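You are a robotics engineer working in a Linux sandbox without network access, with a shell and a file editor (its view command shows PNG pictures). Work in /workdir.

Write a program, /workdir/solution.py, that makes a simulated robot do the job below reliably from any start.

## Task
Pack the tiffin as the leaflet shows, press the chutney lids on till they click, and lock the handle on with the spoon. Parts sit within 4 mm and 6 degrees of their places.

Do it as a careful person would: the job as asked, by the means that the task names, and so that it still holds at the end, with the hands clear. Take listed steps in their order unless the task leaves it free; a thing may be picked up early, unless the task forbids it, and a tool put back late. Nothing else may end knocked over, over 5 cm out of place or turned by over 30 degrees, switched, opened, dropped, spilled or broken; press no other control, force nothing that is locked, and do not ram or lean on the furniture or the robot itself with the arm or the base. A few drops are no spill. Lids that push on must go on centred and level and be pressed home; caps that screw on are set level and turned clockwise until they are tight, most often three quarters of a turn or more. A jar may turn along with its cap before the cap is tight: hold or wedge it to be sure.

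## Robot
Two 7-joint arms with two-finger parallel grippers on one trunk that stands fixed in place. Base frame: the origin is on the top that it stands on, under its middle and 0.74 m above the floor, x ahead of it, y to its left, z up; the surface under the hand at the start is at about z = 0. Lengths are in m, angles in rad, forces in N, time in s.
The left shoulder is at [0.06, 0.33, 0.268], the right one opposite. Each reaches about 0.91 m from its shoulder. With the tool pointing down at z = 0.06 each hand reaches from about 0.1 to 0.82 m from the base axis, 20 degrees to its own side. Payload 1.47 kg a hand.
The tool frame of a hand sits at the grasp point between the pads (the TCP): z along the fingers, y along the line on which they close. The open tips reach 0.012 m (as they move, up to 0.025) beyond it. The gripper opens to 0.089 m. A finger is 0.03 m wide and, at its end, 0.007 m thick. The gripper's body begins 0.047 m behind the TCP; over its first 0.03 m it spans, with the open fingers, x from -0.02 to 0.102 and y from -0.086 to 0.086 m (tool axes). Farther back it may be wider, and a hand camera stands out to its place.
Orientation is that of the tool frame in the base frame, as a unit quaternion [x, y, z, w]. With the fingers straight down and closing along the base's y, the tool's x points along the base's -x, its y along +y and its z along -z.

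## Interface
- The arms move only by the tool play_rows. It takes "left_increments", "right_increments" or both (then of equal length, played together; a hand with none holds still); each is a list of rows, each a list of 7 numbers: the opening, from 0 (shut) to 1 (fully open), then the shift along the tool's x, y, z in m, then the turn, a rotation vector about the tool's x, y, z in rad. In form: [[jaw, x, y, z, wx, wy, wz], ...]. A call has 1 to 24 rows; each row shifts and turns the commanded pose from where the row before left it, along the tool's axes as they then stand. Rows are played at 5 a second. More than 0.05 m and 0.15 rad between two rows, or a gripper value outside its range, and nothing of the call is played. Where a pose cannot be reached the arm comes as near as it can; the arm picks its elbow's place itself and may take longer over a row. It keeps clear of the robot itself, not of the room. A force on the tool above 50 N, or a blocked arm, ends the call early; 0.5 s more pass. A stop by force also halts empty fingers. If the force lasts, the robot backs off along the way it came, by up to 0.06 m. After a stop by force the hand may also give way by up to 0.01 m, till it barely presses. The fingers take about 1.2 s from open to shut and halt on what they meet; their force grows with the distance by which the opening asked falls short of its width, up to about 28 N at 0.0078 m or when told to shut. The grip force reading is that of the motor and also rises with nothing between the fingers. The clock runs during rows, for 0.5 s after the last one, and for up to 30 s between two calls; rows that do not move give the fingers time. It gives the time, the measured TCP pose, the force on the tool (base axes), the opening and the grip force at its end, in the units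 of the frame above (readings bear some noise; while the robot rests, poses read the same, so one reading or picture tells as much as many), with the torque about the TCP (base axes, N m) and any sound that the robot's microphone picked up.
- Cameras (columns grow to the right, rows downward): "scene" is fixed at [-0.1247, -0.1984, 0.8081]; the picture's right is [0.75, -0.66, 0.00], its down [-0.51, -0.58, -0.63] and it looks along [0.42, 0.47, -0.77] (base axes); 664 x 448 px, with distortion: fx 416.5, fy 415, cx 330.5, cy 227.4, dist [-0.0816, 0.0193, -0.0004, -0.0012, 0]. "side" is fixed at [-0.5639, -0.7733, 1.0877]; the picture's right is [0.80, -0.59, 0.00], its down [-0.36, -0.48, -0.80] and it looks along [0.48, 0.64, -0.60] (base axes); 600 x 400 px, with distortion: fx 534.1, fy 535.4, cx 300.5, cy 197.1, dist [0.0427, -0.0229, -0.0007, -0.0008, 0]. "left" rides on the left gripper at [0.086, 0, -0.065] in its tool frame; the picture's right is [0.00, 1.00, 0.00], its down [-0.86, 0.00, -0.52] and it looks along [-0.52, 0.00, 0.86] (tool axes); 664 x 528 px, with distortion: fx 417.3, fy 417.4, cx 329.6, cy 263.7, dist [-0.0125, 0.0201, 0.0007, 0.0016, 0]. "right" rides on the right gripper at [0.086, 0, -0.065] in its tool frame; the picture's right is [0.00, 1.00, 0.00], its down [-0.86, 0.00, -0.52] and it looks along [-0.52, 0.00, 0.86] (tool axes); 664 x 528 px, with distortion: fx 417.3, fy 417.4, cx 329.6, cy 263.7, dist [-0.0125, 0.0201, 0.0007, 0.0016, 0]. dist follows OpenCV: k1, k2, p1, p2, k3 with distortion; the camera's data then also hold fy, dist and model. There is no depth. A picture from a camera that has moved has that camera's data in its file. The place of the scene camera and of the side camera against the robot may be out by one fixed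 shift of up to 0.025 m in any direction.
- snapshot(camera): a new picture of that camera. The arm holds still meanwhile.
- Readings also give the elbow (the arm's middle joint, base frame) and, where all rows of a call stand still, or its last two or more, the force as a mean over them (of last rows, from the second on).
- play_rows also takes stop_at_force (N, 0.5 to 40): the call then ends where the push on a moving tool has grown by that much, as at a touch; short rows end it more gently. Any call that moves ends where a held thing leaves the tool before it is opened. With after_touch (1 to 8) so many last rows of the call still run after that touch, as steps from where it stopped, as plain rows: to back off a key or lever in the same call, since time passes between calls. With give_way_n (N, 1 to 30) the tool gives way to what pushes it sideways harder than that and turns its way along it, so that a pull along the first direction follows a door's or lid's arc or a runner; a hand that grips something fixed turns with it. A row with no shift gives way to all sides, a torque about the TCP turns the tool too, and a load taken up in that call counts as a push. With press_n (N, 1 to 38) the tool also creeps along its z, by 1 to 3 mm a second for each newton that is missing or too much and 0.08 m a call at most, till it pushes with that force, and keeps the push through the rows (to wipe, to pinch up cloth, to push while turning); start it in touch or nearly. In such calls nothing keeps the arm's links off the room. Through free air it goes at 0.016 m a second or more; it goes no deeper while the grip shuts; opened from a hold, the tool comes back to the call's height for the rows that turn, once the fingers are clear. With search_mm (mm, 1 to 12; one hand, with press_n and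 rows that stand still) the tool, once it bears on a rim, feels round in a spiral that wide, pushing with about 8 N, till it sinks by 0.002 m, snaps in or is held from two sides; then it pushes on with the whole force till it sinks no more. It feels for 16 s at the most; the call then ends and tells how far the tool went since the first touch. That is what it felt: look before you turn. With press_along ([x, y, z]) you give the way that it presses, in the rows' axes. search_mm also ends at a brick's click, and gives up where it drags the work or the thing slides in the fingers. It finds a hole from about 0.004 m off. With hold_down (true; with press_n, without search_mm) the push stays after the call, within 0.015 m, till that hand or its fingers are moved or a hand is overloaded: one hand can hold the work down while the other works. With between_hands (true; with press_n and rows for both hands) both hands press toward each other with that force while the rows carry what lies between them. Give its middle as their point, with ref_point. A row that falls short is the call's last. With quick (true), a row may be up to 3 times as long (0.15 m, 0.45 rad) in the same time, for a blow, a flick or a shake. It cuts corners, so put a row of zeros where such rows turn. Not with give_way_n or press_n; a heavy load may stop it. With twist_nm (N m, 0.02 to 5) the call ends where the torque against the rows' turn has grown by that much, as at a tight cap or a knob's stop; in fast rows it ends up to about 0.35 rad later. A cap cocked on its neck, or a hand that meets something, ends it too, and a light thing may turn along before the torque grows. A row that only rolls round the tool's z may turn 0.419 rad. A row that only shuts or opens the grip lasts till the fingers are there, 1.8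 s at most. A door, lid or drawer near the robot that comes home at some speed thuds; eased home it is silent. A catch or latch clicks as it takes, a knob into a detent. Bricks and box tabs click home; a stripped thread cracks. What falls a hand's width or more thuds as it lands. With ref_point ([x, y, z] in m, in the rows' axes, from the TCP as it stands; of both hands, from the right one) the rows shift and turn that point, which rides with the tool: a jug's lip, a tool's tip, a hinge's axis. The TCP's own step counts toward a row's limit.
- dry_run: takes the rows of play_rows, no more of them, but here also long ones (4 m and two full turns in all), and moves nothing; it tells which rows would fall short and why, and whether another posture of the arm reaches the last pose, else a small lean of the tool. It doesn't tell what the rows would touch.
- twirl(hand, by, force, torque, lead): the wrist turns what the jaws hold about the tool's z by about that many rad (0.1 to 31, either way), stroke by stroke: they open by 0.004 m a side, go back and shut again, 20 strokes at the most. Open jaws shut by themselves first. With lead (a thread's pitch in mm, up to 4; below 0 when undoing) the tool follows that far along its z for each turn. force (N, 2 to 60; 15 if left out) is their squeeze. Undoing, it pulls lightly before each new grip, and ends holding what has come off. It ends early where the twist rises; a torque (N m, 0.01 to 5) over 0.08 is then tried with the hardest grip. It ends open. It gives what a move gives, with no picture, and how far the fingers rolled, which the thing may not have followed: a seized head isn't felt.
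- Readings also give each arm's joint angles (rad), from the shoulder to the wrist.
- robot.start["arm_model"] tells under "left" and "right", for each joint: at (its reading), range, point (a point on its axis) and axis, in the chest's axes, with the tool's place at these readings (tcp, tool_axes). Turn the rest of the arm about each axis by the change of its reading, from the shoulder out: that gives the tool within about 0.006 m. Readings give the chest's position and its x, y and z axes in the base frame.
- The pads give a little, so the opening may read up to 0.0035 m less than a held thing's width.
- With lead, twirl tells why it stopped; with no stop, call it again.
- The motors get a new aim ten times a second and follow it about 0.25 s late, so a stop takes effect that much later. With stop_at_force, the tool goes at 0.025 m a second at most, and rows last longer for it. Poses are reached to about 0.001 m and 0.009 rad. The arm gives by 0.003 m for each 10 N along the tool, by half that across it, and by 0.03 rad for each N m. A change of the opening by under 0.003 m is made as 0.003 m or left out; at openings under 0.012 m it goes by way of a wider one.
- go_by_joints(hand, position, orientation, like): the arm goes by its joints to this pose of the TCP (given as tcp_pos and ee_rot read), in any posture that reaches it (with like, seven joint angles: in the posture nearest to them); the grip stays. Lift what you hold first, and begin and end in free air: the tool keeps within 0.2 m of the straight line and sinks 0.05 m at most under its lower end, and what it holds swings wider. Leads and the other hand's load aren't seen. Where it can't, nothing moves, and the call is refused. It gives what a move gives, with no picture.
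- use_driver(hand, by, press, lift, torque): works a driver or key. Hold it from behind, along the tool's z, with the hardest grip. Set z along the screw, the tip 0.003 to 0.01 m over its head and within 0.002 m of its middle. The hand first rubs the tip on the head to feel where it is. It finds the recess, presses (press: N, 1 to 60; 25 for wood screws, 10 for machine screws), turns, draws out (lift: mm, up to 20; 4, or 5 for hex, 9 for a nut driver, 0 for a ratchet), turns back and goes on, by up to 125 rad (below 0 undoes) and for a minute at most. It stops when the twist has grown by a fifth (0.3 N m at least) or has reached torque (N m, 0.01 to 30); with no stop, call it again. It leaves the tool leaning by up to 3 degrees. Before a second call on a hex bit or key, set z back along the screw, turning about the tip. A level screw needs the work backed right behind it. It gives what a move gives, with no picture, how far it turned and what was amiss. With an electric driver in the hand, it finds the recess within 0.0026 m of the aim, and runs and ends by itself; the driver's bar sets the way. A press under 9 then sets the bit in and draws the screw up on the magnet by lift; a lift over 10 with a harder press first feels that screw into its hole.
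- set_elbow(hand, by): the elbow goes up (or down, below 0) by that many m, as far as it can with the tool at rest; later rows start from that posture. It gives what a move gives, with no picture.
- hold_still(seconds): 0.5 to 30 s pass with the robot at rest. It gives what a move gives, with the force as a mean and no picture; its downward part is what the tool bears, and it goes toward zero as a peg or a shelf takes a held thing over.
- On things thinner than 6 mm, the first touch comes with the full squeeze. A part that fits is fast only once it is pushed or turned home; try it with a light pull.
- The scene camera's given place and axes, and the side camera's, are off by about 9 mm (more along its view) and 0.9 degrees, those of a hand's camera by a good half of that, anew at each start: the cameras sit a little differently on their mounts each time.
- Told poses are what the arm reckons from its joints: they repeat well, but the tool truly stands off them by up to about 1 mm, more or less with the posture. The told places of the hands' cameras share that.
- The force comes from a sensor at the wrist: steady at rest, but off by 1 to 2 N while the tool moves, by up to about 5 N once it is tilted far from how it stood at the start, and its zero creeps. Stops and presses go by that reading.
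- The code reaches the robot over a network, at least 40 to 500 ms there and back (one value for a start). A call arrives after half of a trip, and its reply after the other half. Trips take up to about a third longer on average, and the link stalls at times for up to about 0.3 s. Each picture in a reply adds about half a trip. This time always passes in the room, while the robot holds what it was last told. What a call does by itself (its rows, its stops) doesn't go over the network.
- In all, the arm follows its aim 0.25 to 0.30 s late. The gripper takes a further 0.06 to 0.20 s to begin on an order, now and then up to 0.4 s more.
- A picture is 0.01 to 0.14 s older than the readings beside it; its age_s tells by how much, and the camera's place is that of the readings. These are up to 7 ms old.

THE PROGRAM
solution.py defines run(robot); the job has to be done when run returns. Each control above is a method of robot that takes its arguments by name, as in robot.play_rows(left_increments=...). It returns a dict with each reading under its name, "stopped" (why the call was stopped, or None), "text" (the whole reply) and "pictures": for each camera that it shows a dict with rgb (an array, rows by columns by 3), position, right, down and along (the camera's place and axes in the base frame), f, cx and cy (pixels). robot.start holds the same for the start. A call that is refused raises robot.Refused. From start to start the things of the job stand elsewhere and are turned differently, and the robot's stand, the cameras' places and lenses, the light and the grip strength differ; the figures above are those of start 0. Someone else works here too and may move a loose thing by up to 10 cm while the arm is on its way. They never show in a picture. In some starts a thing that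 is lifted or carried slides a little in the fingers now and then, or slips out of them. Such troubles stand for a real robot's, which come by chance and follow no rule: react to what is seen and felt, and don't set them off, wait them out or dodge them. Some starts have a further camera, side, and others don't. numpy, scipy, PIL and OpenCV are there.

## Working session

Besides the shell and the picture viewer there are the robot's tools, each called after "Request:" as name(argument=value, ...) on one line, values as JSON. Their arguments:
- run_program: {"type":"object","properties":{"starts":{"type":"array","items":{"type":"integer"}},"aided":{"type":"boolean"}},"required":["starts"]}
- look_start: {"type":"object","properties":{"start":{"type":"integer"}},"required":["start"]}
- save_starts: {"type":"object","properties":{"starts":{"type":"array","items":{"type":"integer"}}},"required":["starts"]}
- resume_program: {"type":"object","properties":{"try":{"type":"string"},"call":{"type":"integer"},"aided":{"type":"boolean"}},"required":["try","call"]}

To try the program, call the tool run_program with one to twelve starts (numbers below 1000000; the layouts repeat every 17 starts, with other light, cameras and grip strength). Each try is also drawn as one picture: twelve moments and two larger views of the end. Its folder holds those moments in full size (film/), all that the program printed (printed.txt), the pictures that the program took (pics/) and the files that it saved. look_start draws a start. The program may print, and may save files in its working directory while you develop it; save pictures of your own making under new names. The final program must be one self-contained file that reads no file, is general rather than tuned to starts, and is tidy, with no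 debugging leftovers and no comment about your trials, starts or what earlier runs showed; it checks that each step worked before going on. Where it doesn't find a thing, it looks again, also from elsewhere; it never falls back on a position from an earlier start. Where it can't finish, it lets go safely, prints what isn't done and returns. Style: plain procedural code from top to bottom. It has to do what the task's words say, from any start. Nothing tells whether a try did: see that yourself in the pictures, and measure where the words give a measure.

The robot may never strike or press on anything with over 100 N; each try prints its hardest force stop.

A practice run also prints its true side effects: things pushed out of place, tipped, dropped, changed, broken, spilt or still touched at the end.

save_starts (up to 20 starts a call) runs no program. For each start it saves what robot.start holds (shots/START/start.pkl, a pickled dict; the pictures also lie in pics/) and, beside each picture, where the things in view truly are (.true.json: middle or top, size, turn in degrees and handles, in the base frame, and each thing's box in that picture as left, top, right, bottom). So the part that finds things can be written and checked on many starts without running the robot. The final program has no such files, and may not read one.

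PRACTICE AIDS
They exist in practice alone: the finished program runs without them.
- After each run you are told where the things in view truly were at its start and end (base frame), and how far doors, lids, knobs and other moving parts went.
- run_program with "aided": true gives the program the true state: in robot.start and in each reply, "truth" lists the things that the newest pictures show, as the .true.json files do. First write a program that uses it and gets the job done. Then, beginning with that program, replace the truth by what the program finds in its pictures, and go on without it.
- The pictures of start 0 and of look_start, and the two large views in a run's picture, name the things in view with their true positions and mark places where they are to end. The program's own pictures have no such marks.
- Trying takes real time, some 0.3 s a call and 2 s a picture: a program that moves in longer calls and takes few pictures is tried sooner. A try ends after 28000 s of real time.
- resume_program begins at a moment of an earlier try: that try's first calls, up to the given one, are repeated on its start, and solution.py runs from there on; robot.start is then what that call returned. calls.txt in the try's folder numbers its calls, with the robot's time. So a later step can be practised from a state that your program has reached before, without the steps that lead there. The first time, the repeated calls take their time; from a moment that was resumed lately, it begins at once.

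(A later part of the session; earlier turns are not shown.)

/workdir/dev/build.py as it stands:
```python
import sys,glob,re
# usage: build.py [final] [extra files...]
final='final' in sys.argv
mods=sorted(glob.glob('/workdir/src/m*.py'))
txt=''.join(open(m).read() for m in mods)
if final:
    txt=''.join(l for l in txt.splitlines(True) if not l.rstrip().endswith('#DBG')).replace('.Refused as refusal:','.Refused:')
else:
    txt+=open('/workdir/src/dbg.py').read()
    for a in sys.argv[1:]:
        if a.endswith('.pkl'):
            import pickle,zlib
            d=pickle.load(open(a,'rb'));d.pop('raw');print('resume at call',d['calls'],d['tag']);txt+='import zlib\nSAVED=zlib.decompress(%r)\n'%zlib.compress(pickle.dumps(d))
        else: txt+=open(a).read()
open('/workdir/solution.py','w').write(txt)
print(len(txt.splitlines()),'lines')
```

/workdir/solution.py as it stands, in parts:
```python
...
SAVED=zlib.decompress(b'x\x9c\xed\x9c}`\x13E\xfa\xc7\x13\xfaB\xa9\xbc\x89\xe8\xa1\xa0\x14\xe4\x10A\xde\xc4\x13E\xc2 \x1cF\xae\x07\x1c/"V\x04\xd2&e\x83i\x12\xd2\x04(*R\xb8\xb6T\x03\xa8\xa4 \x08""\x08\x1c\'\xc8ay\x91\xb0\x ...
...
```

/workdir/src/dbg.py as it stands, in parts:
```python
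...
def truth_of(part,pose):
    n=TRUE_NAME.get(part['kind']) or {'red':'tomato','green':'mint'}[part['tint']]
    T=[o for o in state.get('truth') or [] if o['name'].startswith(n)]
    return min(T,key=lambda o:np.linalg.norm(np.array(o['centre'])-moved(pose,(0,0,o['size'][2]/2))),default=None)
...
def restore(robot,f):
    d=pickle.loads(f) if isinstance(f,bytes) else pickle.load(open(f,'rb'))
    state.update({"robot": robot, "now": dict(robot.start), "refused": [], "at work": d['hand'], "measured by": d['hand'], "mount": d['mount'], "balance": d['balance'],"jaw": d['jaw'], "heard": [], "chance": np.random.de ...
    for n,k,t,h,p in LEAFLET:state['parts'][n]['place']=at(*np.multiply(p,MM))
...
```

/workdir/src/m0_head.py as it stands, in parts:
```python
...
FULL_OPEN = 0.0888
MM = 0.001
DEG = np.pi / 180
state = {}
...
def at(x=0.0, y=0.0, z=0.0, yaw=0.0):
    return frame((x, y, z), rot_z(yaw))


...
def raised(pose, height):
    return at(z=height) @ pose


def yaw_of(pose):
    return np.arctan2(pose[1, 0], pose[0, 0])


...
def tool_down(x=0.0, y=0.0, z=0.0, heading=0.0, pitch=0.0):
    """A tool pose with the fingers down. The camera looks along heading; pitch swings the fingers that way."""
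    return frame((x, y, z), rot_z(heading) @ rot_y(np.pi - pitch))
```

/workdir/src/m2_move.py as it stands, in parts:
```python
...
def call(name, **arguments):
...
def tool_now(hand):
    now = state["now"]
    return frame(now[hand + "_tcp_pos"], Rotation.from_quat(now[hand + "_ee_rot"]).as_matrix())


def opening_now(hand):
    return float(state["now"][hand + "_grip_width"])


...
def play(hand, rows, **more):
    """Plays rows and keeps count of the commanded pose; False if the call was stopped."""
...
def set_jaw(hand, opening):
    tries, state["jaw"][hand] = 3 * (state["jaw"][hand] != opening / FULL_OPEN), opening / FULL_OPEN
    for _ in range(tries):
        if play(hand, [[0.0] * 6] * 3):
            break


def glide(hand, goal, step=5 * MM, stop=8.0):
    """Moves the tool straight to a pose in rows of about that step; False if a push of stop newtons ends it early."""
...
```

```bash
cd /workdir && cat > dev/x.py <<'E'
def true_pose(part,pose):
    o=truth_of(part,pose);per=part['form']['period']/DEG or 360
    y=yaw_of(pose)/DEG;y=y+((o['yaw']-y+per/2)%per-per/2)*bool(part['form']['period'])
    return at(*o['centre'][:2],pose[2,3],y*DEG),o
def run(robot):
    restore(robot,SAVED);h=state['at work']
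    def snap():call('snapshot',camera=h)
    def rd():return f"{opening_now(h)*1000:.1f}/{state['now'][h+'_grasp_force']}"
    snap()
    for name,W,Xs in (('first roll',34,(25.8,)*16),('second roll',42,(25.8,)*16)):
        part=state['parts'][name];home=part['pose'].copy();home[2,3]=0.004
        if (home@tool_down())[:3,0]@tool_now(h)[:3,0]<0:home=home@at(yaw=np.pi)
        pose=home;out=[];tool=tool_down(z=0.0335)
        glide(h,raised(pose@tool,0.025))
        for x in Xs:
            pose,o=true_pose(part,pose);glide(h,pose@tool,2.5*MM);s=''
            set_jaw(h,W*MM)
            state['jaw'][h]=x*MM/FULL_OPEN;t=state['now']['time_s']
            s+='' if play(h,[[0.0]*6]) else '!';s+=rd()+f" {state['now']['time_s']-t:.1f}s"
            s+=' ' if play(h,[[0.0]*6]*4) else '!';s+=rd()
            s+='' if glide(h,raised(pose@tool,0.005)) else '!';snap();c=truth_of(part,home)['centre'][2]
            set_jaw(h,W*MM);snap()
            out.append(f"{s} d{c*1000-15:.0f}")
        print(' | '.join(out));set_jaw(h,0.042);glide(h,raised(pose@tool,0.025))
E
python3 dev/build.py runs/025_start21/p037.pkl dev/x.py
```

```text
resume at call 155 pick first roll
1790 lines
```

Request:
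resume_program(try="025_start21", call=155, aided=true)

```text
start 21: the program ran to its end; ended at 628 s after 231 calls; force stops 0; side effects: none; picture: runs/035_start21/film.png
truly, at the start (base frame, m): tiffin carrier middle [0.132, 0.089, 0.09], turned 10.0 degrees; two-part tiffin tin middle [0.249, 0.271, 0.025], turned -104.0 degrees; two-part tiffin tin middle [0.144, 0.485, 0.025], turned -116.0 degrees; four-part tiffin tin middle [0.37, 0.441, 0.025], turned 7.0 degrees; shallow tiffin cover middle [0.407, 0.268, 0.009], turned -95.0 degrees; carrying handle middle [0.316, 0.126, 0.025], turned -5.0 degrees; locking spoon middle [0.459, -0.131, 0.019], turned -90.0 degrees; cheela roll middle [0.216, -0.062, 0.015], turned 12.0 degrees; cheela roll middle [0.23, -0.12, 0.015], turned 17.0 degrees; laddu middle [0.214, -0.185, 0.019], turned 104.0 degrees; laddu middle [0.229, -0.245, 0.019], turned 174.0 degrees; laddu middle [0.275, -0.17, 0.019], turned -116.0 degrees; laddu middle [0.29, -0.23, 0.019], turned -46.0 degrees; mint chutney pot middle [0.383, -0.095, 0.014], turned 86.0 degrees; tomato chutney pot middle [0.558, -0.272, 0.014], turned 1.0 degrees; chutney pot lid middle [0.407, 0.009, 0.005], turned 103.0 degrees
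truly, at the end (base frame, m): tiffin carrier middle [0.132, 0.089, 0.09], turned 10.0 degrees; two-part tiffin tin middle [0.132, 0.089, 0.029], turned 9.0 degrees; two-part tiffin tin middle [0.144, 0.485, 0.025], turned -116.0 degrees; four-part tiffin tin middle [0.37, 0.441, 0.025], turned 7.0 degrees; shallow tiffin cover middle [0.407, 0.268, 0.009], turned -95.0 degrees; carrying handle middle [0.316, 0.126, 0.025], turned -5.0 degrees; locking spoon middle [0.459, -0.131, 0.019], turned -90.0 degrees; cheela roll middle [0.216, -0.068, 0.015], turned 12.0 degrees; cheela roll middle [0.229, -0.119, 0.015], turned 18.0 degrees; laddu middle [0.208, -0.191, 0.018], turned 108.0 degrees; laddu middle [0.232, -0.253, 0.018], turned 177.0 degrees; laddu middle [0.284, -0.17, 0.018], turned -112.0 degrees; laddu middle [0.293, -0.222, 0.018], turned -42.0 degrees; mint chutney pot middle [0.383, -0.095, 0.014], turned 86.0 degrees; tomato chutney pot middle [0.558, -0.272, 0.014], turned 1.0 degrees; chutney pot lid middle [0.407, 0.009, 0.005], turned 103.0 degrees
25.1/2.5 1.3s 25.1/2.0 d5 | 25.1/1.6 1.7s 25.1/1.6 d4 | 24.3/12.2 1.2s!25.7/0.0 d0 | 25.9/0.2 1.3s 25.9/0.5 d0 | 25.9/0.1 1.3s 25.9/0.3 d0 | 25.9/0.2 1.3s 25.9/0.1 d0 | 25.9/0.1 1.3s 25.9/0.1 d0 | 25.9/0.7 1.5s 25.9/0.1 d0 | 25.9/0.0 1.5s 25.9/0.2 d0 | 25.9/0.5 1.3s 25.9/0.7 d0 | 25.9/0.1 1.3s 25.9/0.5 d0 | 25.9/0.1 1.3s 25.9/0.0 d0 | 25.9/0.4 1.3s 25.9/0.0 d0 | 25.9/0.0 1.3s 25.9/0.2 d0 | 25.9/0.5 1.6s 25.9/0.6 d0 | 25.9/0.9 1.3s 25.9/0.3 d0
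26.5/0.7 1.5s 26.5/0.8 d5 | 25.1/1.8 1.7s 25.1/2.0 d4 | 25.1/2.1 1.5s 25.1/2.1 d5 | 25.7/1.6 1.7s 25.7/1.9 d4 | !29.2/0.9 2.0s 26.5/0.4 d5 | 25.9/0.7 1.9s 25.9/1.1 d0 | 25.9/1.0 1.5s 25.9/0.7 d0 | 25.9/0.8 1.5s 25.9/1.5! d0 | 25.9/0.5 1.5s 25.9/0.5 d4 | 25.9/0.8 1.5s 25.9/0.7 d5 | 26.5/0.6 1.2s 25.9/0.5 d5 | 25.9/1.2 1.5s 25.9/0.8 d0 | 25.9/0.5 1.5s 25.9/0.3 d0 | 25.9/1.1 1.5s 26.5/0.7 d0 | 25.9/1.0 1.5s 25.9/0.7 d4 | !28.9/0.4 2.3s 25.9/0.8 d0
```

```bash
cd /workdir && for d in runs/01[5-9]_* runs/02[0-9]_*; do n=$(grep -c "grip 0.025" $d/log.txt); m=$(grep -c "grip 0.029" $d/log.txt); echo -n "$(basename $d) r$n l$m: "; grep -A3 "left the tool" $d/log.txt | grep " grip " | awk '{printf "%s %.4f %s %s; ",$1,$3,$4,$5}'; echo; done 2>/dev/null | grep -v "r0 l0"; cat runs/030*/printed.txt | cut -c1-600; grep -c "left the tool" runs/02[6-9]*/log.txt runs/030*/log.txt
```

```text
020_start19 r l: 
022_start19 r l: 
023_start17 r5 l3: 
023_start18 r15 l4: [1600.7] 0.0256 0.026 1.0; [1605.1] 0.0240 0.0252 2.2; [1744.4] 0.0240 0.0248 1.2; 
023_start19 r7 l5: [411.9] 0.0253 0.0259 0.4; [415.8] 0.0237 0.0245 1.3; 
023_start20 r5 l3: 
023_start21 r2 l0: 
023_start22 r2 l0: 
025_start17 r1 l0: 
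025_start20 r4 l12: 
025_start21 r16 l0: [466.9] 0.0253 0.0257 1.4; [592.5] 0.0237 0.024 0.8; [597.1] 0.0221 0.0216 2.4; [931.8] 0.0221 0.0224 0.5; 
025_start22 r9 l18: [404.8] 0.0253 0.0256 1.4; 
025_start24 r6 l14: [624.3] 0.0253 0.0252 1.4; [901.4] 0.0345 0.0384 10.0; 
026_start17 r l: 
027_start17 r l: 
028_start17 r l: 
029_start17 r l: 
over [0.2763, 0.3637, 0.055] 0.0247 2.4 [0.0, 0.1, -0.5] [([0.254, 0.364, 0.029], 0, 91.0), ([0.276, 0.364, 0.033], 1, -89.0)]
stopped in row 18 (left hand): the force on the tool changed by as muc
down [0.2764, 0.3639, 0.0452] 0.0247 2.5 [-0.1, 0.0, 0.0] [([0.254, 0.364, 0.029], 0, 91.0), ([0.277, 0.364, 0.024], 1, -89.0)]
open [0.2764, 0.364, 0.0452] 0.0283 0.1 [-0.3, 0.2, -0.3] [([0.253, 0.364, 0.029], 0, 91.0), ([0.277, 0.364, 0.021], 0, -89.0)]
up [0.2764, 0.3645, 0.0612] 0.0283 0.0 [-0.3, 0.3, -0.1] [([0.253, 0.364, 0.029], 0, 91.0), ([0.277, 0.364, 0.021], 0, -89.0)]grep: runs/02[6-9]*/log.txt: No such file or directory
grep: runs/030*/log.txt: No such file or directory
```

```bash
cd /workdir && for d in runs/023_* runs/025_*; do echo -n "$(basename $d): "; grep " grip 0.02[0-9]\|left the tool" $d/log.txt | awk '{if($2=="grip")printf "%d:%.1f>%.1f/%s ",substr($1,2),$3*1000,$4*1000,$5; else printf "%d:LEFT ",substr($1,2)}' | cut -c1-700; echo; done; for i in 26 27 28 29; do cut -c1-700 runs/0${i}_start17/printed.txt | head -4; done
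```

```text
023_start17: 351:25.3>25.9/1.4 452:25.3>25.7/2.0 1270:29.6>31.7/5.4 1332:25.6>27.6/3.7 1375:29.6>31.9/4.4 1433:25.6>28.1/6.0 1470:25.6>26.9/2.3 1518:29.6>31.9/5.9 

023_start18: 313:25.3>25.6/2.4 411:25.3>25.6/1.6 1258:29.6>31.6/6.4 1319:25.6>26.5/2.6 1358:25.6>26.5/2.0 1406:29.6>32.3/11.9 1470:25.6>26.5/1.3 1512:25.6>26.0/3.0 1554:25.6>26.5/2.1 1599:LEFT 1600:25.6>26.0/1.0 1605:24.0>25.2/2.2 1648:25.6>26.0/1.2 1691:25.6>26.0/1.0 1695:24.0>24.8/2.5 1738:25.6>25.2/0.1 1743:LEFT 1744:24.0>24.8/1.2 1793:25.6>26.0/5.0 1836:29.6>32.1/9.6 1892:25.6>27.6/5.2 1929:25.6>26.7/3.6 1965:25.6>25.6/0.2 1969:24.0>25.6/4.4 2013:29.6>32.1/7.5 

023_start19: 335:25.3>25.9/1.5 410:LEFT 411:25.3>25.9/0.4 415:23.7>24.5/1.3 1094:29.6>31.7/3.4 1154:25.6>27.6/4.8 1192:25.6>28.3/4.6 1239:29.6>30.7/3.2 1299:25.6>28.1/4.3 1337:25.6>28.1/4.6 1377:29.6>31.2/3.1 1378:LEFT 1460:29.6>31.7/4.9 1529:29.6>31.7/3.3 1591:25.6>28.1/6.5 

023_start20: 333:25.3>25.9/1.4 413:25.3>25.9/2.0 1211:29.6>31.7/2.2 1277:25.6>26.8/2.4 1327:29.6>31.7/3.5 1397:25.6>27.5/4.0 1442:25.6>25.6/0.8 1446:24.0>25.6/3.5 1499:29.6>32.4/5.0 

023_start21: 459:25.3>25.1/1.6 545:25.3>25.1/2.4 

023_start22: 312:25.3>25.6/2.0 390:25.3>25.3/2.0 408:LEFT 

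025_start17: 359:25.3>25.9/1.0 364:23.7>24.7/2.9 

025_start20: 334:25.3>25.9/2.0 425:25.3>25.9/1.9 1883:29.6>31.1/3.5 1901:29.6>31.1/1.9 1918:29.6>31.1/1.8 2000:29.6>32.4/4.4 2017:29.6>32.0/4.3 2035:29.6>32.4/5.3 2112:25.6>27.2/2.7 2165:29.6>32.4/5.0 2182:29.6>32.8/7.1 2200:29.6>32.4/6.1 2285:29.6>31.7/2.7 2302:29.6>31.7/3.7 2319:29.6>31.7/4.1 2397:25.6>28.1/4.6 

025_start21: 351:25.3>25.7/1.2 352:LEFT 465:LEFT 466:25.3>25.7/1.4 585:25.3>25.7/0.4 591:LEFT 592:23.7>24.0/0.8 597:22.1>21.6/2.4 645:25.3>25.7/0.4 650:23.7>23.5/0.4 654:22.1>22.4/1.0 655:LEFT 739:25.3>25.7/0.2 743:23.7>24.0/0.8 748:22.1>21.9/1.7 796:25.3>25.7/0.5 801:23.7>24.0/0.5 806:22.1>22.4/1.1 807:LEFT 920:25.3>25.1/0.1 924:23.7>23.5/0.7 930:LEFT 931:22.1>22.4/0.5 1054:25.3>25.1/0.0 1058:23.7>23.2/0.1 1063:22.1>22.4/0.1 1185:25.3>25.1/0.3 1190:23.7>23.5/0.0 1195:22.1>22.4/0.4 1317:25.3>25.7/0.0 1322:23.7>23.5/0.0 1326:22.1>22.4/0.0 1443:25.3>25.7/0.0 1448:23.7>23.5/0.3 1453:22.1>22.4/0.0 1565:25.3>25.7/0.5 1570:23.7>23.5/0.1 1575:22.1>22.4/0.1 1691:25.3>25.7/0.1 1695:23.7>23.5/0.2 1700:22.1>22.4/0.

025_start22: 316:25.3>25.6/1.9 403:LEFT 404:25.3>25.6/1.4 511:25.3>25.6/1.2 512:LEFT 626:25.3>25.6/0.7 630:23.7>24.0/2.8 1385:29.6>31.7/7.6 1401:29.6>31.7/7.7 1417:29.6>31.2/5.0 1418:LEFT 1516:29.6>30.7/4.6 1532:29.6>30.7/3.5 1548:29.6>30.7/3.3 1619:25.6>28.5/6.7 1663:29.6>31.2/3.7 1679:29.6>31.2/10.4 1695:29.6>31.2/7.9 1708:LEFT 1708:LEFT 1778:29.6>31.7/5.2 1795:29.6>31.2/3.4 1811:29.6>31.2/4.3 1881:25.6>26.9/3.2 1918:25.6>26.9/3.4 1960:29.6>32.0/7.0 1976:29.6>30.1/1.1 1992:29.6>30.1/0.0 1996:28.0>30.1/4.7 2063:25.6>26.9/3.2 2099:25.6>27.5/7.4 2145:29.6>30.4/1.0 2149:28.0>30.4/7.2 2165:29.6>30.7/1.9 2181:29.6>30.4/2.4 

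025_start24: 313:25.3>25.5/1.6 314:LEFT 417:25.3>25.5/0.9 421:23.7>24.3/3.4 525:25.3>26.1/1.5 526:LEFT 623:LEFT 624:25.3>25.2/1.4 722:25.3>25.5/0.5 726:23.7>23.7/2.3 900:LEFT 1451:29.6>32.1/7.0 1467:29.6>31.5/5.3 1468:LEFT 1513:29.6>30.0/1.4 1529:29.6>30.0/1.4 1544:29.6>30.0/1.2 1642:29.6>29.7/0.5 1646:28.0>29.1/3.5 1661:29.6>30.0/0.1 1665:28.0>29.7/3.7 1680:29.6>30.0/0.6 1684:28.0>30.0/4.6 1750:25.6>27.9/5.6 1789:29.6>31.5/5.5 1804:29.6>31.5/5.5 1820:29.6>31.5/5.7 1827:LEFT 1827:LEFT 2032:29.6>29.7/1.2 2048:29.6>30.0/1.6 2063:29.6>29.7/0.0 2067:28.0>29.7/4.3 

025_start27: 
Traceback (most recent call last):
before [0.2733, 0.3619, 0.0545] 0.0247 2.5 [0.0, -0.1, -0.6] [([0.274, 0.362, 0.033], 1)]
27 [0.2733, 0.362, 0.0549] 0.0271 0.1 [-0.3, 0.0, -0.1] [([0.27, 0.363, 0.022], 31)]
31 [0.2733, 0.362, 0.0549] 0.0312 0.1 [-0.1, 0.2, 0.0] [([0.27, 0.363, 0.022], 31)]
before [0.2729, 0.3638, 0.055] 0.0247 2.4 [0.1, 0.0, -0.6] [([0.273, 0.364, 0.033], 1)]
31 [0.2729, 0.3639, 0.055] 0.0312 0.1 [0.0, 0.1, -0.3] [([0.27, 0.364, 0.022], 31)]
before [0.2729, 0.3638, 0.055] 0.0247 2.4 [0.1, 0.0, -0.6] [([0.273, 0.364, 0.033], 1)]
31 [0.2729, 0.3639, 0.055] 0.0444 0.1 [-0.1, 0.1, -0.3] [([0.27, 0.364, 0.022], 31)]
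```

```bash
cd /workdir && grep "picture.*pick first roll" runs/025_start2[024]/log.txt | head; grep -n "def squeeze" -A14 src_bak2/m9_act.py; grep -n "def set_jaw" -A8 src_bak2/m2_move.py; sed -i "s/for name,W,Xs in .*/for name,W,Xs in (('first roll',29.5,(25.8,)*16),('second roll',36,(25.8,)*16)):/" dev/x.py; n=$(grep "picture.*pick first roll" runs/025_start20/log.txt | head -1 | awk '{print $3}'); python3 dev/build.py runs/025_start20/p0$n.pkl dev/x.py
```

```text
runs/025_start20/log.txt:[323.7]   picture 37 right pick first roll
runs/025_start20/log.txt:[336.3]   picture 38 right pick first roll
runs/025_start22/log.txt:[306.4]   picture 37 right pick first roll
runs/025_start22/log.txt:[318.2]   picture 38 right pick first roll
runs/025_start24/log.txt:[304.6]   picture 37 right pick first roll
runs/025_start24/log.txt:[315.6]   picture 38 right pick first roll
runs/025_start24/log.txt:[408.2]   picture 47 right pick first roll
runs/025_start24/log.txt:[423.4]   picture 48 right pick first roll
164:def squeeze(hand, plan):
165-    """Shuts the fingers softly, and further in small steps until they bear; False if they are not on the part then."""
166-    for tight in plan["tight"] - 1.6 * MM * np.arange(3 if plan["tight"] else 1):
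167-        for opening in tight + 3.2 * MM * np.array([2, 1, 0]):
168-            set_jaw(hand, opening)
169-        note("grip", tight, opening_now(hand), state["now"][hand + "_grasp_force"], force_now(hand))  #DBG
170-        if state["now"][hand + "_grasp_force"] > 1:
171-            break
172-    return abs(opening_now(hand) - plan["width"]) < 2.5 * MM
173-
174-
175-def pick_up(part, plan):
176-    """Looks at the part under the hand and shuts the fingers on it; False, with the hand back up, if that fails."""
177-    hand = plan["hand"]
178-    part["pose"] = part["pose"] @ plan["pick_turn"]
42:def set_jaw(hand, opening):
43-    state["jaw"][hand] = opening / FULL_OPEN
44-    for _ in range(3):
45-        if play(hand, [[0.0] * 6] * 3):
46-            break
47-
48-
49-def glide(hand, goal, step=5 * MM, stop=8.0):
50-    """Moves the tool straight to a pose in rows of about that step; False if a push of stop newtons ends it early."""
resume at call 155 pick first roll
1790 lines
```

Request:
resume_program(try="025_start20", call=155, aided=true)

```text
start 20: the program ran to its end; ended at 589 s after 233 calls; force stops 0; side effects: none; picture: runs/036_start20/film.png
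truly, at the start (base frame, m): tiffin carrier middle [0.295, 0.005, 0.09], turned -87.0 degrees; two-part tiffin tin middle [0.228, 0.185, 0.025], turned 70.0 degrees; two-part tiffin tin middle [0.218, 0.373, 0.025], turned 118.0 degrees; four-part tiffin tin middle [0.5, 0.364, 0.025], turned -94.0 degrees; shallow tiffin cover middle [0.436, 0.17, 0.009], turned -79.0 degrees; carrying handle middle [0.459, -0.034, 0.025], turned 2.0 degrees; locking spoon middle [0.489, -0.243, 0.019], turned -89.0 degrees; cheela roll middle [0.322, -0.168, 0.015], turned -1.0 degrees; cheela roll middle [0.323, -0.228, 0.015], turned 4.0 degrees; laddu middle [0.293, -0.287, 0.019], turned 91.0 degrees; laddu middle [0.293, -0.349, 0.019], turned 161.0 degrees; laddu middle [0.355, -0.286, 0.019], turned -129.0 degrees; laddu middle [0.355, -0.348, 0.019], turned -59.0 degrees; mint chutney pot middle [0.436, -0.15, 0.014], turned 88.0 degrees; tomato chutney pot middle [0.085, -0.205, 0.014], turned -88.0 degrees; chutney pot lid middle [0.582, -0.243, 0.005], turned -152.0 degrees
truly, at the end (base frame, m): tiffin carrier middle [0.294, 0.005, 0.09], turned -87.0 degrees; two-part tiffin tin middle [0.294, 0.004, 0.029], turned 93.0 degrees; two-part tiffin tin middle [0.218, 0.373, 0.025], turned 118.0 degrees; four-part tiffin tin middle [0.5, 0.364, 0.025], turned -94.0 degrees; shallow tiffin cover middle [0.436, 0.17, 0.009], turned -79.0 degrees; carrying handle middle [0.459, -0.034, 0.025], turned 2.0 degrees; locking spoon middle [0.489, -0.243, 0.019], turned -89.0 degrees; cheela roll middle [0.322, -0.166, 0.015], turned -1.0 degrees; cheela roll middle [0.324, -0.226, 0.015], turned 4.0 degrees; laddu middle [0.285, -0.291, 0.018], turned 95.0 degrees;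 laddu middle [0.293, -0.349, 0.019], turned 161.0 degrees; laddu middle [0.363, -0.288, 0.018], turned -126.0 degrees; laddu middle [0.36, -0.341, 0.018], turned -55.0 degrees; mint chutney pot middle [0.436, -0.15, 0.014], turned 88.0 degrees; tomato chutney pot middle [0.085, -0.205, 0.014], turned -88.0 degrees; chutney pot lid middle [0.582, -0.243, 0.005], turned -152.0 degrees
26.5/1.6 1.2s 26.5/0.8! d0 | 26.5/0.2 1.2s 26.5/0.7 d5 | 26.5/0.9 1.5s 26.5/1.0 d5 | 26.8/0.5 1.5s 26.8/1.4 d5 | 25.9/0.8 1.5s 25.9/0.9 d4 | 25.6/5.8 1.6s!32.0/1.0 d5 | 25.2/0.0 1.5s!26.5/0.7 d5 | 25.9/1.1 1.6s 25.9/1.3 d5 | 26.5/1.2 1.3s 26.5/1.1 d5 | 25.9/1.8 1.6s 25.9/1.2 d5 | 26.5/1.0 1.6s!27.2/1.6! d0 | 26.5/1.1 1.7s 26.5/1.4 d5 | 26.8/0.0 1.6s 26.5/1.0 d5 | 25.9/0.7 1.6s 25.9/1.5 d5 | 25.2/0.0 1.5s!25.9/1.2 d5 | 26.5/1.1 1.2s 26.5/0.7 d5
!30.8/1.6 2.1s 26.5/0.9 d5 | 26.5/1.4 2.0s 26.5/0.7 d4 | 24.8/11.4 1.4s!27.2/2.5 d0 | 22.3/6.0 2.1s!26.5/1.3 d5 | !30.8/1.4 2.0s 35.6/0.1 d4 | 26.5/0.6 1.4s 26.5/0.5 d4 | 25.9/1.4 1.4s 25.9/0.7 d5 | 26.5/0.8 1.4s 26.5/0.3 d5 | !28.4/0.1 2.2s 25.9/0.8 d5 | 25.9/0.7 1.4s 25.9/1.2 d5 | 34.0/0.1 1.9s 26.5/0.2 d5 | 29.2/0.9 2.1s 26.5/1.2 d0 | 26.5/0.7 1.2s 26.5/1.1 d5 | 25.9/1.0 2.0s 25.9/1.2 d0 | 25.9/1.3 1.1s 25.9/1.0 d5 | 26.5/1.2 1.5s 26.5/0.4 d5
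```

```bash
cd /workdir && cat > dev/x.py <<'E'
def true_pose(part,pose):
    o=truth_of(part,pose);per=part['form']['period']/DEG or 360
    y=yaw_of(pose)/DEG;y=y+((o['yaw']-y+per/2)%per-per/2)*bool(part['form']['period'])
    return at(*o['centre'][:2],pose[2,3],y*DEG),o
def run(robot):
    restore(robot,SAVED);h=state['at work']
    def snap():call('snapshot',camera=h)
    def rd():return f"{opening_now(h)*1000:.1f}/{state['now'][h+'_grasp_force']}"
    def rows(J,dz=0.0,**k):
        state['jaw'][h]=J[-1]*MM/FULL_OPEN
        r=call('play_rows',**{h+'_increments':[[j*MM/FULL_OPEN,dz*(-1)**i,0,0,0,0,0] for i,j in enumerate(J)]},**k)
        if r['stopped'] or dz:state['aim'][h]=tool_now(h)
        return ('!' if r['stopped'] else '')+rd()
    snap()
    V={'still':lambda x:rows([x]),'moving':lambda x:rows([x,x],0.0006),'relax':lambda x:rows([x,x+1,x+1]),'ramp':lambda x:rows(list(np.linspace(x+4,x,11)))}
    for name,z in (('first roll',0.0335),('second roll',0.029)):
        part=state['parts'][name];home=part['pose'].copy();home[2,3]=0.004
        if (home@tool_down())[:3,0]@tool_now(h)[:3,0]<0:home=home@at(yaw=np.pi)
        pose=home;out={k:[] for k in V};tool=tool_down(z=z);x=25.8
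        glide(h,raised(pose@tool,0.025))
        for i in range(6):
          for k,f in V.items():
            set_jaw(h,0.036);pose,o=true_pose(part,pose);glide(h,pose@tool,2.5*MM)
            set_jaw(h,(x+4)*MM)
            s=[f(x)]
            for _ in range(4):call('hold_still',seconds=0.5);s.append(rd())
            w=[float(a.strip('!').split('/')[0]) for a in s]
            out[k].append(f"{x:.1f}: "+(' '.join(s) if np.ptp(w)>0.7 or '!' in s[0] else s[-1]))
            if state['now'][h+'_grasp_force']<0.5:x-=0.7
            snap()
        for k in V:print(z,k,' | '.join(out[k]))
        set_jaw(h,0.042);glide(h,raised(pose@tool,0.025))
E
python3 dev/build.py runs/025_start20/p037.pkl dev/x.py
```

```text
resume at call 155 pick first roll
1798 lines
```

Request:
resume_program(try="025_start20", call=155, aided=true)

```text
start 20: the program ran to its end; ended at 919 s after 439 calls; force stops 0; side effects: none; picture: runs/037_start20/film.png
truly, at the start (base frame, m): tiffin carrier middle [0.295, 0.005, 0.09], turned -87.0 degrees; two-part tiffin tin middle [0.228, 0.185, 0.025], turned 70.0 degrees; two-part tiffin tin middle [0.218, 0.373, 0.025], turned 118.0 degrees; four-part tiffin tin middle [0.5, 0.364, 0.025], turned -94.0 degrees; shallow tiffin cover middle [0.436, 0.17, 0.009], turned -79.0 degrees; carrying handle middle [0.459, -0.034, 0.025], turned 2.0 degrees; locking spoon middle [0.489, -0.243, 0.019], turned -89.0 degrees; cheela roll middle [0.322, -0.168, 0.015], turned -1.0 degrees; cheela roll middle [0.323, -0.228, 0.015], turned 4.0 degrees; laddu middle [0.293, -0.287, 0.019], turned 91.0 degrees; laddu middle [0.293, -0.349, 0.019], turned 161.0 degrees; laddu middle [0.355, -0.286, 0.019], turned -129.0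 degrees; laddu middle [0.355, -0.348, 0.019], turned -59.0 degrees; mint chutney pot middle [0.436, -0.15, 0.014], turned 88.0 degrees; tomato chutney pot middle [0.085, -0.205, 0.014], turned -88.0 degrees; chutney pot lid middle [0.582, -0.243, 0.005], turned -152.0 degrees
truly, at the end (base frame, m): tiffin carrier middle [0.294, 0.005, 0.09], turned -87.0 degrees; two-part tiffin tin middle [0.294, 0.004, 0.029], turned 93.0 degrees; two-part tiffin tin middle [0.218, 0.373, 0.025], turned 118.0 degrees; four-part tiffin tin middle [0.5, 0.364, 0.025], turned -94.0 degrees; shallow tiffin cover middle [0.436, 0.17, 0.009], turned -79.0 degrees; carrying handle middle [0.459, -0.034, 0.025], turned 2.0 degrees; locking spoon middle [0.489, -0.243, 0.019], turned -89.0 degrees; cheela roll middle [0.322, -0.167, 0.015], turned -1.0 degrees; cheela roll middle [0.323, -0.228, 0.015], turned 4.0 degrees; laddu middle [0.285, -0.291, 0.018], turned 94.0 degrees; laddu middle [0.294, -0.358, 0.018], turned 164.0 degrees; laddu middle [0.363, -0.288, 0.018], turned -126.0 degrees; laddu middle [0.36, -0.341, 0.018], turned -56.0 degrees; mint chutney pot middle [0.436, -0.15, 0.014], turned 88.0 degrees; tomato chutney pot middle [0.085, -0.205, 0.014], turned -88.0 degrees; chutney pot lid middle [0.582, -0.243, 0.005], turned -152.0 degrees
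0.0335 still 25.8: 26.5/0.3 | 25.1: 25.6/1.2 | 25.1: 24.5/7.7 25.6/1.0 25.6/0.5 25.6/1.3 25.6/0.6 | 25.1: 25.6/0.5 | 24.4: 24.8/1.5 | 24.4: 25.2/1.5
0.0335 moving 25.1: 25.9/0.8 | 25.1: 25.9/1.0 | 25.1: !27.2/1.1 25.6/1.0 25.6/0.5 25.6/0.7 25.6/0.8 | 25.1: 25.6/0.9 | 24.4: !25.6/2.4 25.2/1.9 25.2/1.7 25.2/1.8 25.2/1.4 | 24.4: 25.2/1.4
0.0335 relax 25.1: 26.5/0.8 | 25.1: 26.5/0.6 | 25.1: 25.9/0.6 | 25.1: 25.6/0.8 | 24.4: 25.2/1.6 | 24.4: 25.6/0.5
0.0335 ramp 25.1: !29.5/1.1 25.9/0.9 25.9/1.3 25.9/1.1 25.9/1.3 | 25.1: !28.1/1.1 25.6/1.1 25.6/0.9 25.6/1.2 25.6/0.9 | 25.1: 27.5/1.5 25.9/1.3 25.9/0.8 25.9/1.2 25.9/1.2 | 25.1: !27.2/0.7 25.9/0.6 25.9/0.5 25.9/1.2 25.9/0.1 | 24.4: 25.2/1.1 | 24.4: 25.6/1.4
0.029 still 25.8: 25.9/1.8 | 25.1: 25.9/1.2 | 25.1: 25.9/0.5 26.5/0.9 24.5/1.9 24.5/1.5 24.5/1.7 | 25.1: 25.6/0.5 | 25.1: 25.6/1.2 | 24.4: 25.2/1.5
0.029 moving 25.8: 26.5/1.4 | 25.1: 25.6/1.4 | 25.1: 25.6/1.0 | 25.1: 34.4/0.1 24.5/0.1 25.6/1.4 25.6/0.4 25.6/0.9 | 25.1: 25.6/0.4 | 24.4: 25.2/1.8
0.029 relax 25.8: 25.9/0.8 | 25.1: 26.5/1.8 | 25.1: 24.8/1.7 | 25.1: 25.9/0.9 | 24.4: 25.2/0.9 | 24.4: 25.6/0.6
0.029 ramp 25.8: 27.2/0.2 | 25.1: !28.1/0.1 25.6/0.9 25.6/0.7 25.6/1.1 25.6/0.9 | 25.1: 25.9/0.5 | 25.1: !28.8/0.8 25.9/0.5 25.9/0.8 25.9/0.2 25.9/0.6 | 24.4: !34.4/0.1 25.2/1.2 25.2/0.8 25.2/1.4 25.2/1.2 | 24.4: 25.2/1.3
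```

```bash
cd /workdir && python3 - <<'E'
s=open('dev/x.py').read()
a=s.index("    V={");
s=s[:a]+'''    V={'relax1':lambda x:rows([x-1,x,x]),'relax1.4':lambda x:rows([x-1.4,x,x]),'mov1.2':lambda x:rows([x-1.2,x,x,x],0.0003)}
    for name,z in (('first roll',0.0335),('second roll',0.0335)):
        part=state['parts'][name];home=part['pose'].copy();home[2,3]=0.004
        if (home@tool_down())[:3,0]@tool_now(h)[:3,0]<0:home=home@at(yaw=np.pi)
        pose=home;out={k:[] for k in V};tool=tool_down(z=z);x=25.4
        glide(h,raised(pose@tool,0.025))
        for i in range(7):
          for k,f in V.items():
            pose,o=true_pose(part,pose);glide(h,pose@tool,2.5*MM)
            set_jaw(h,29.5*MM)
            s=[f(x)]
            for _ in range(2):call('hold_still',seconds=0.5);s.append(rd())
            s.append(('' if glide(h,raised(pose@tool,0.006)) else '!')+rd());snap();c=truth_of(part,home)['centre'][2]
            w=[float(a.strip('!').split('/')[0]) for a in s]
            out[k].append((' '.join(s) if np.ptp(w)>0.7 or '!' in ''.join(s) else s[-1])+f" d{c*1000-15:.0f}")
            if c<0.017:x-=0.7;out[k][-1]+='*'
            set_jaw(h,0.036);snap()
        for k in V:print(z,k,' | '.join(out[k]))
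        set_jaw(h,0.042);glide(h,raised(pose@tool,0.025))
'''
open('dev/x.py','w').write(s)
E
python3 dev/build.py runs/025_start20/p037.pkl dev/x.py
```

```text
resume at call 155 pick first roll
1799 lines
```

Request:
resume_program(try="025_start20", call=155, aided=true)

```text
start 20: the program ran to its end; ended at 800 s after 385 calls; force stops 0; side effects: none; picture: runs/038_start20/film.png
truly, at the start (base frame, m): tiffin carrier middle [0.295, 0.005, 0.09], turned -87.0 degrees; two-part tiffin tin middle [0.228, 0.185, 0.025], turned 70.0 degrees; two-part tiffin tin middle [0.218, 0.373, 0.025], turned 118.0 degrees; four-part tiffin tin middle [0.5, 0.364, 0.025], turned -94.0 degrees; shallow tiffin cover middle [0.436, 0.17, 0.009], turned -79.0 degrees; carrying handle middle [0.459, -0.034, 0.025], turned 2.0 degrees; locking spoon middle [0.489, -0.243, 0.019], turned -89.0 degrees; cheela roll middle [0.322, -0.168, 0.015], turned -1.0 degrees; cheela roll middle [0.323, -0.228, 0.015], turned 4.0 degrees; laddu middle [0.293, -0.287, 0.019], turned 91.0 degrees; laddu middle [0.293, -0.349, 0.019], turned 161.0 degrees; laddu middle [0.355, -0.286, 0.019], turned -129.0 degrees; laddu middle [0.355, -0.348, 0.019], turned -59.0 degrees; mint chutney pot middle [0.436, -0.15, 0.014], turned 88.0 degrees; tomato chutney pot middle [0.085, -0.205, 0.014], turned -88.0 degrees; chutney pot lid middle [0.582, -0.243, 0.005], turned -152.0 degrees
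truly, at the end (base frame, m): tiffin carrier middle [0.294, 0.005, 0.09], turned -87.0 degrees; two-part tiffin tin middle [0.294, 0.004, 0.029], turned 93.0 degrees; two-part tiffin tin middle [0.218, 0.373, 0.025], turned 118.0 degrees; four-part tiffin tin middle [0.5, 0.364, 0.025], turned -94.0 degrees; shallow tiffin cover middle [0.436, 0.17, 0.009], turned -79.0 degrees; carrying handle middle [0.459, -0.034, 0.025], turned 2.0 degrees; locking spoon middle [0.489, -0.243, 0.019], turned -89.0 degrees; cheela roll middle [0.322, -0.166, 0.015], turned -1.0 degrees; cheela roll middle [0.321, -0.225, 0.015], turned 3.0 degrees; laddu middle [0.285, -0.291, 0.018], turned 95.0 degrees; laddu middle [0.294, -0.358, 0.018], turned 164.0 degrees; laddu middle [0.363, -0.288, 0.018], turned -126.0 degrees; laddu middle [0.36, -0.34, 0.018], turned -55.0 degrees; mint chutney pot middle [0.436, -0.15, 0.014], turned 88.0 degrees; tomato chutney pot middle [0.085, -0.205, 0.014], turned -88.0 degrees; chutney pot lid middle [0.582, -0.243, 0.005], turned -152.0 degrees
0.0335 relax1 25.9/1.5 d7 | 24.5/2.0 d6 | 24.5/1.3 d6 | 24.5/1.2 d6 | 24.5/0.7 d6 | 24.5/1.2 d6 | 23.6/1.8 d5
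0.0335 relax1.4 25.2/0.1 d0* | 25.2/0.6 d6 | 24.5/1.6 d6 | 24.5/2.0 d6 | 24.5/1.9 d6 | 23.9/2.0 d6 | 23.9/1.7 d6
0.0335 mov1.2 24.5/2.0 d5 | 24.8/1.5 d6 | 24.8/0.8 d7 | 24.8/0.8 d6 | 24.8/1.5 d0* | 23.9/1.8 d7 | 23.6/1.6 d6
0.0335 relax1 25.6/1.9 d5 | 25.6/1.8 d6 | 25.6/2.1 d6 | 25.2/1.8 d6 | 24.8/1.4 d5 | 24.8/1.4 d6 | 24.8/1.3 d6
0.0335 relax1.4 25.6/1.6 d6 | 25.2/1.5 d6 | 26.8/2.9 25.9/1.0 25.9/0.4 25.9/1.1 d6 | 25.6/0.1 d5 | 24.8/1.5 d6 | 25.6/0.6 d6 | 24.5/2.0 d7
0.0335 mov1.2 25.6/2.0 d6 | 25.2/1.7 d6 | 25.2/2.6 d5 | 25.2/1.1 d6 | 25.2/0.9 d6 | 25.2/0.9 d6 | 25.2/1.0 d5
```

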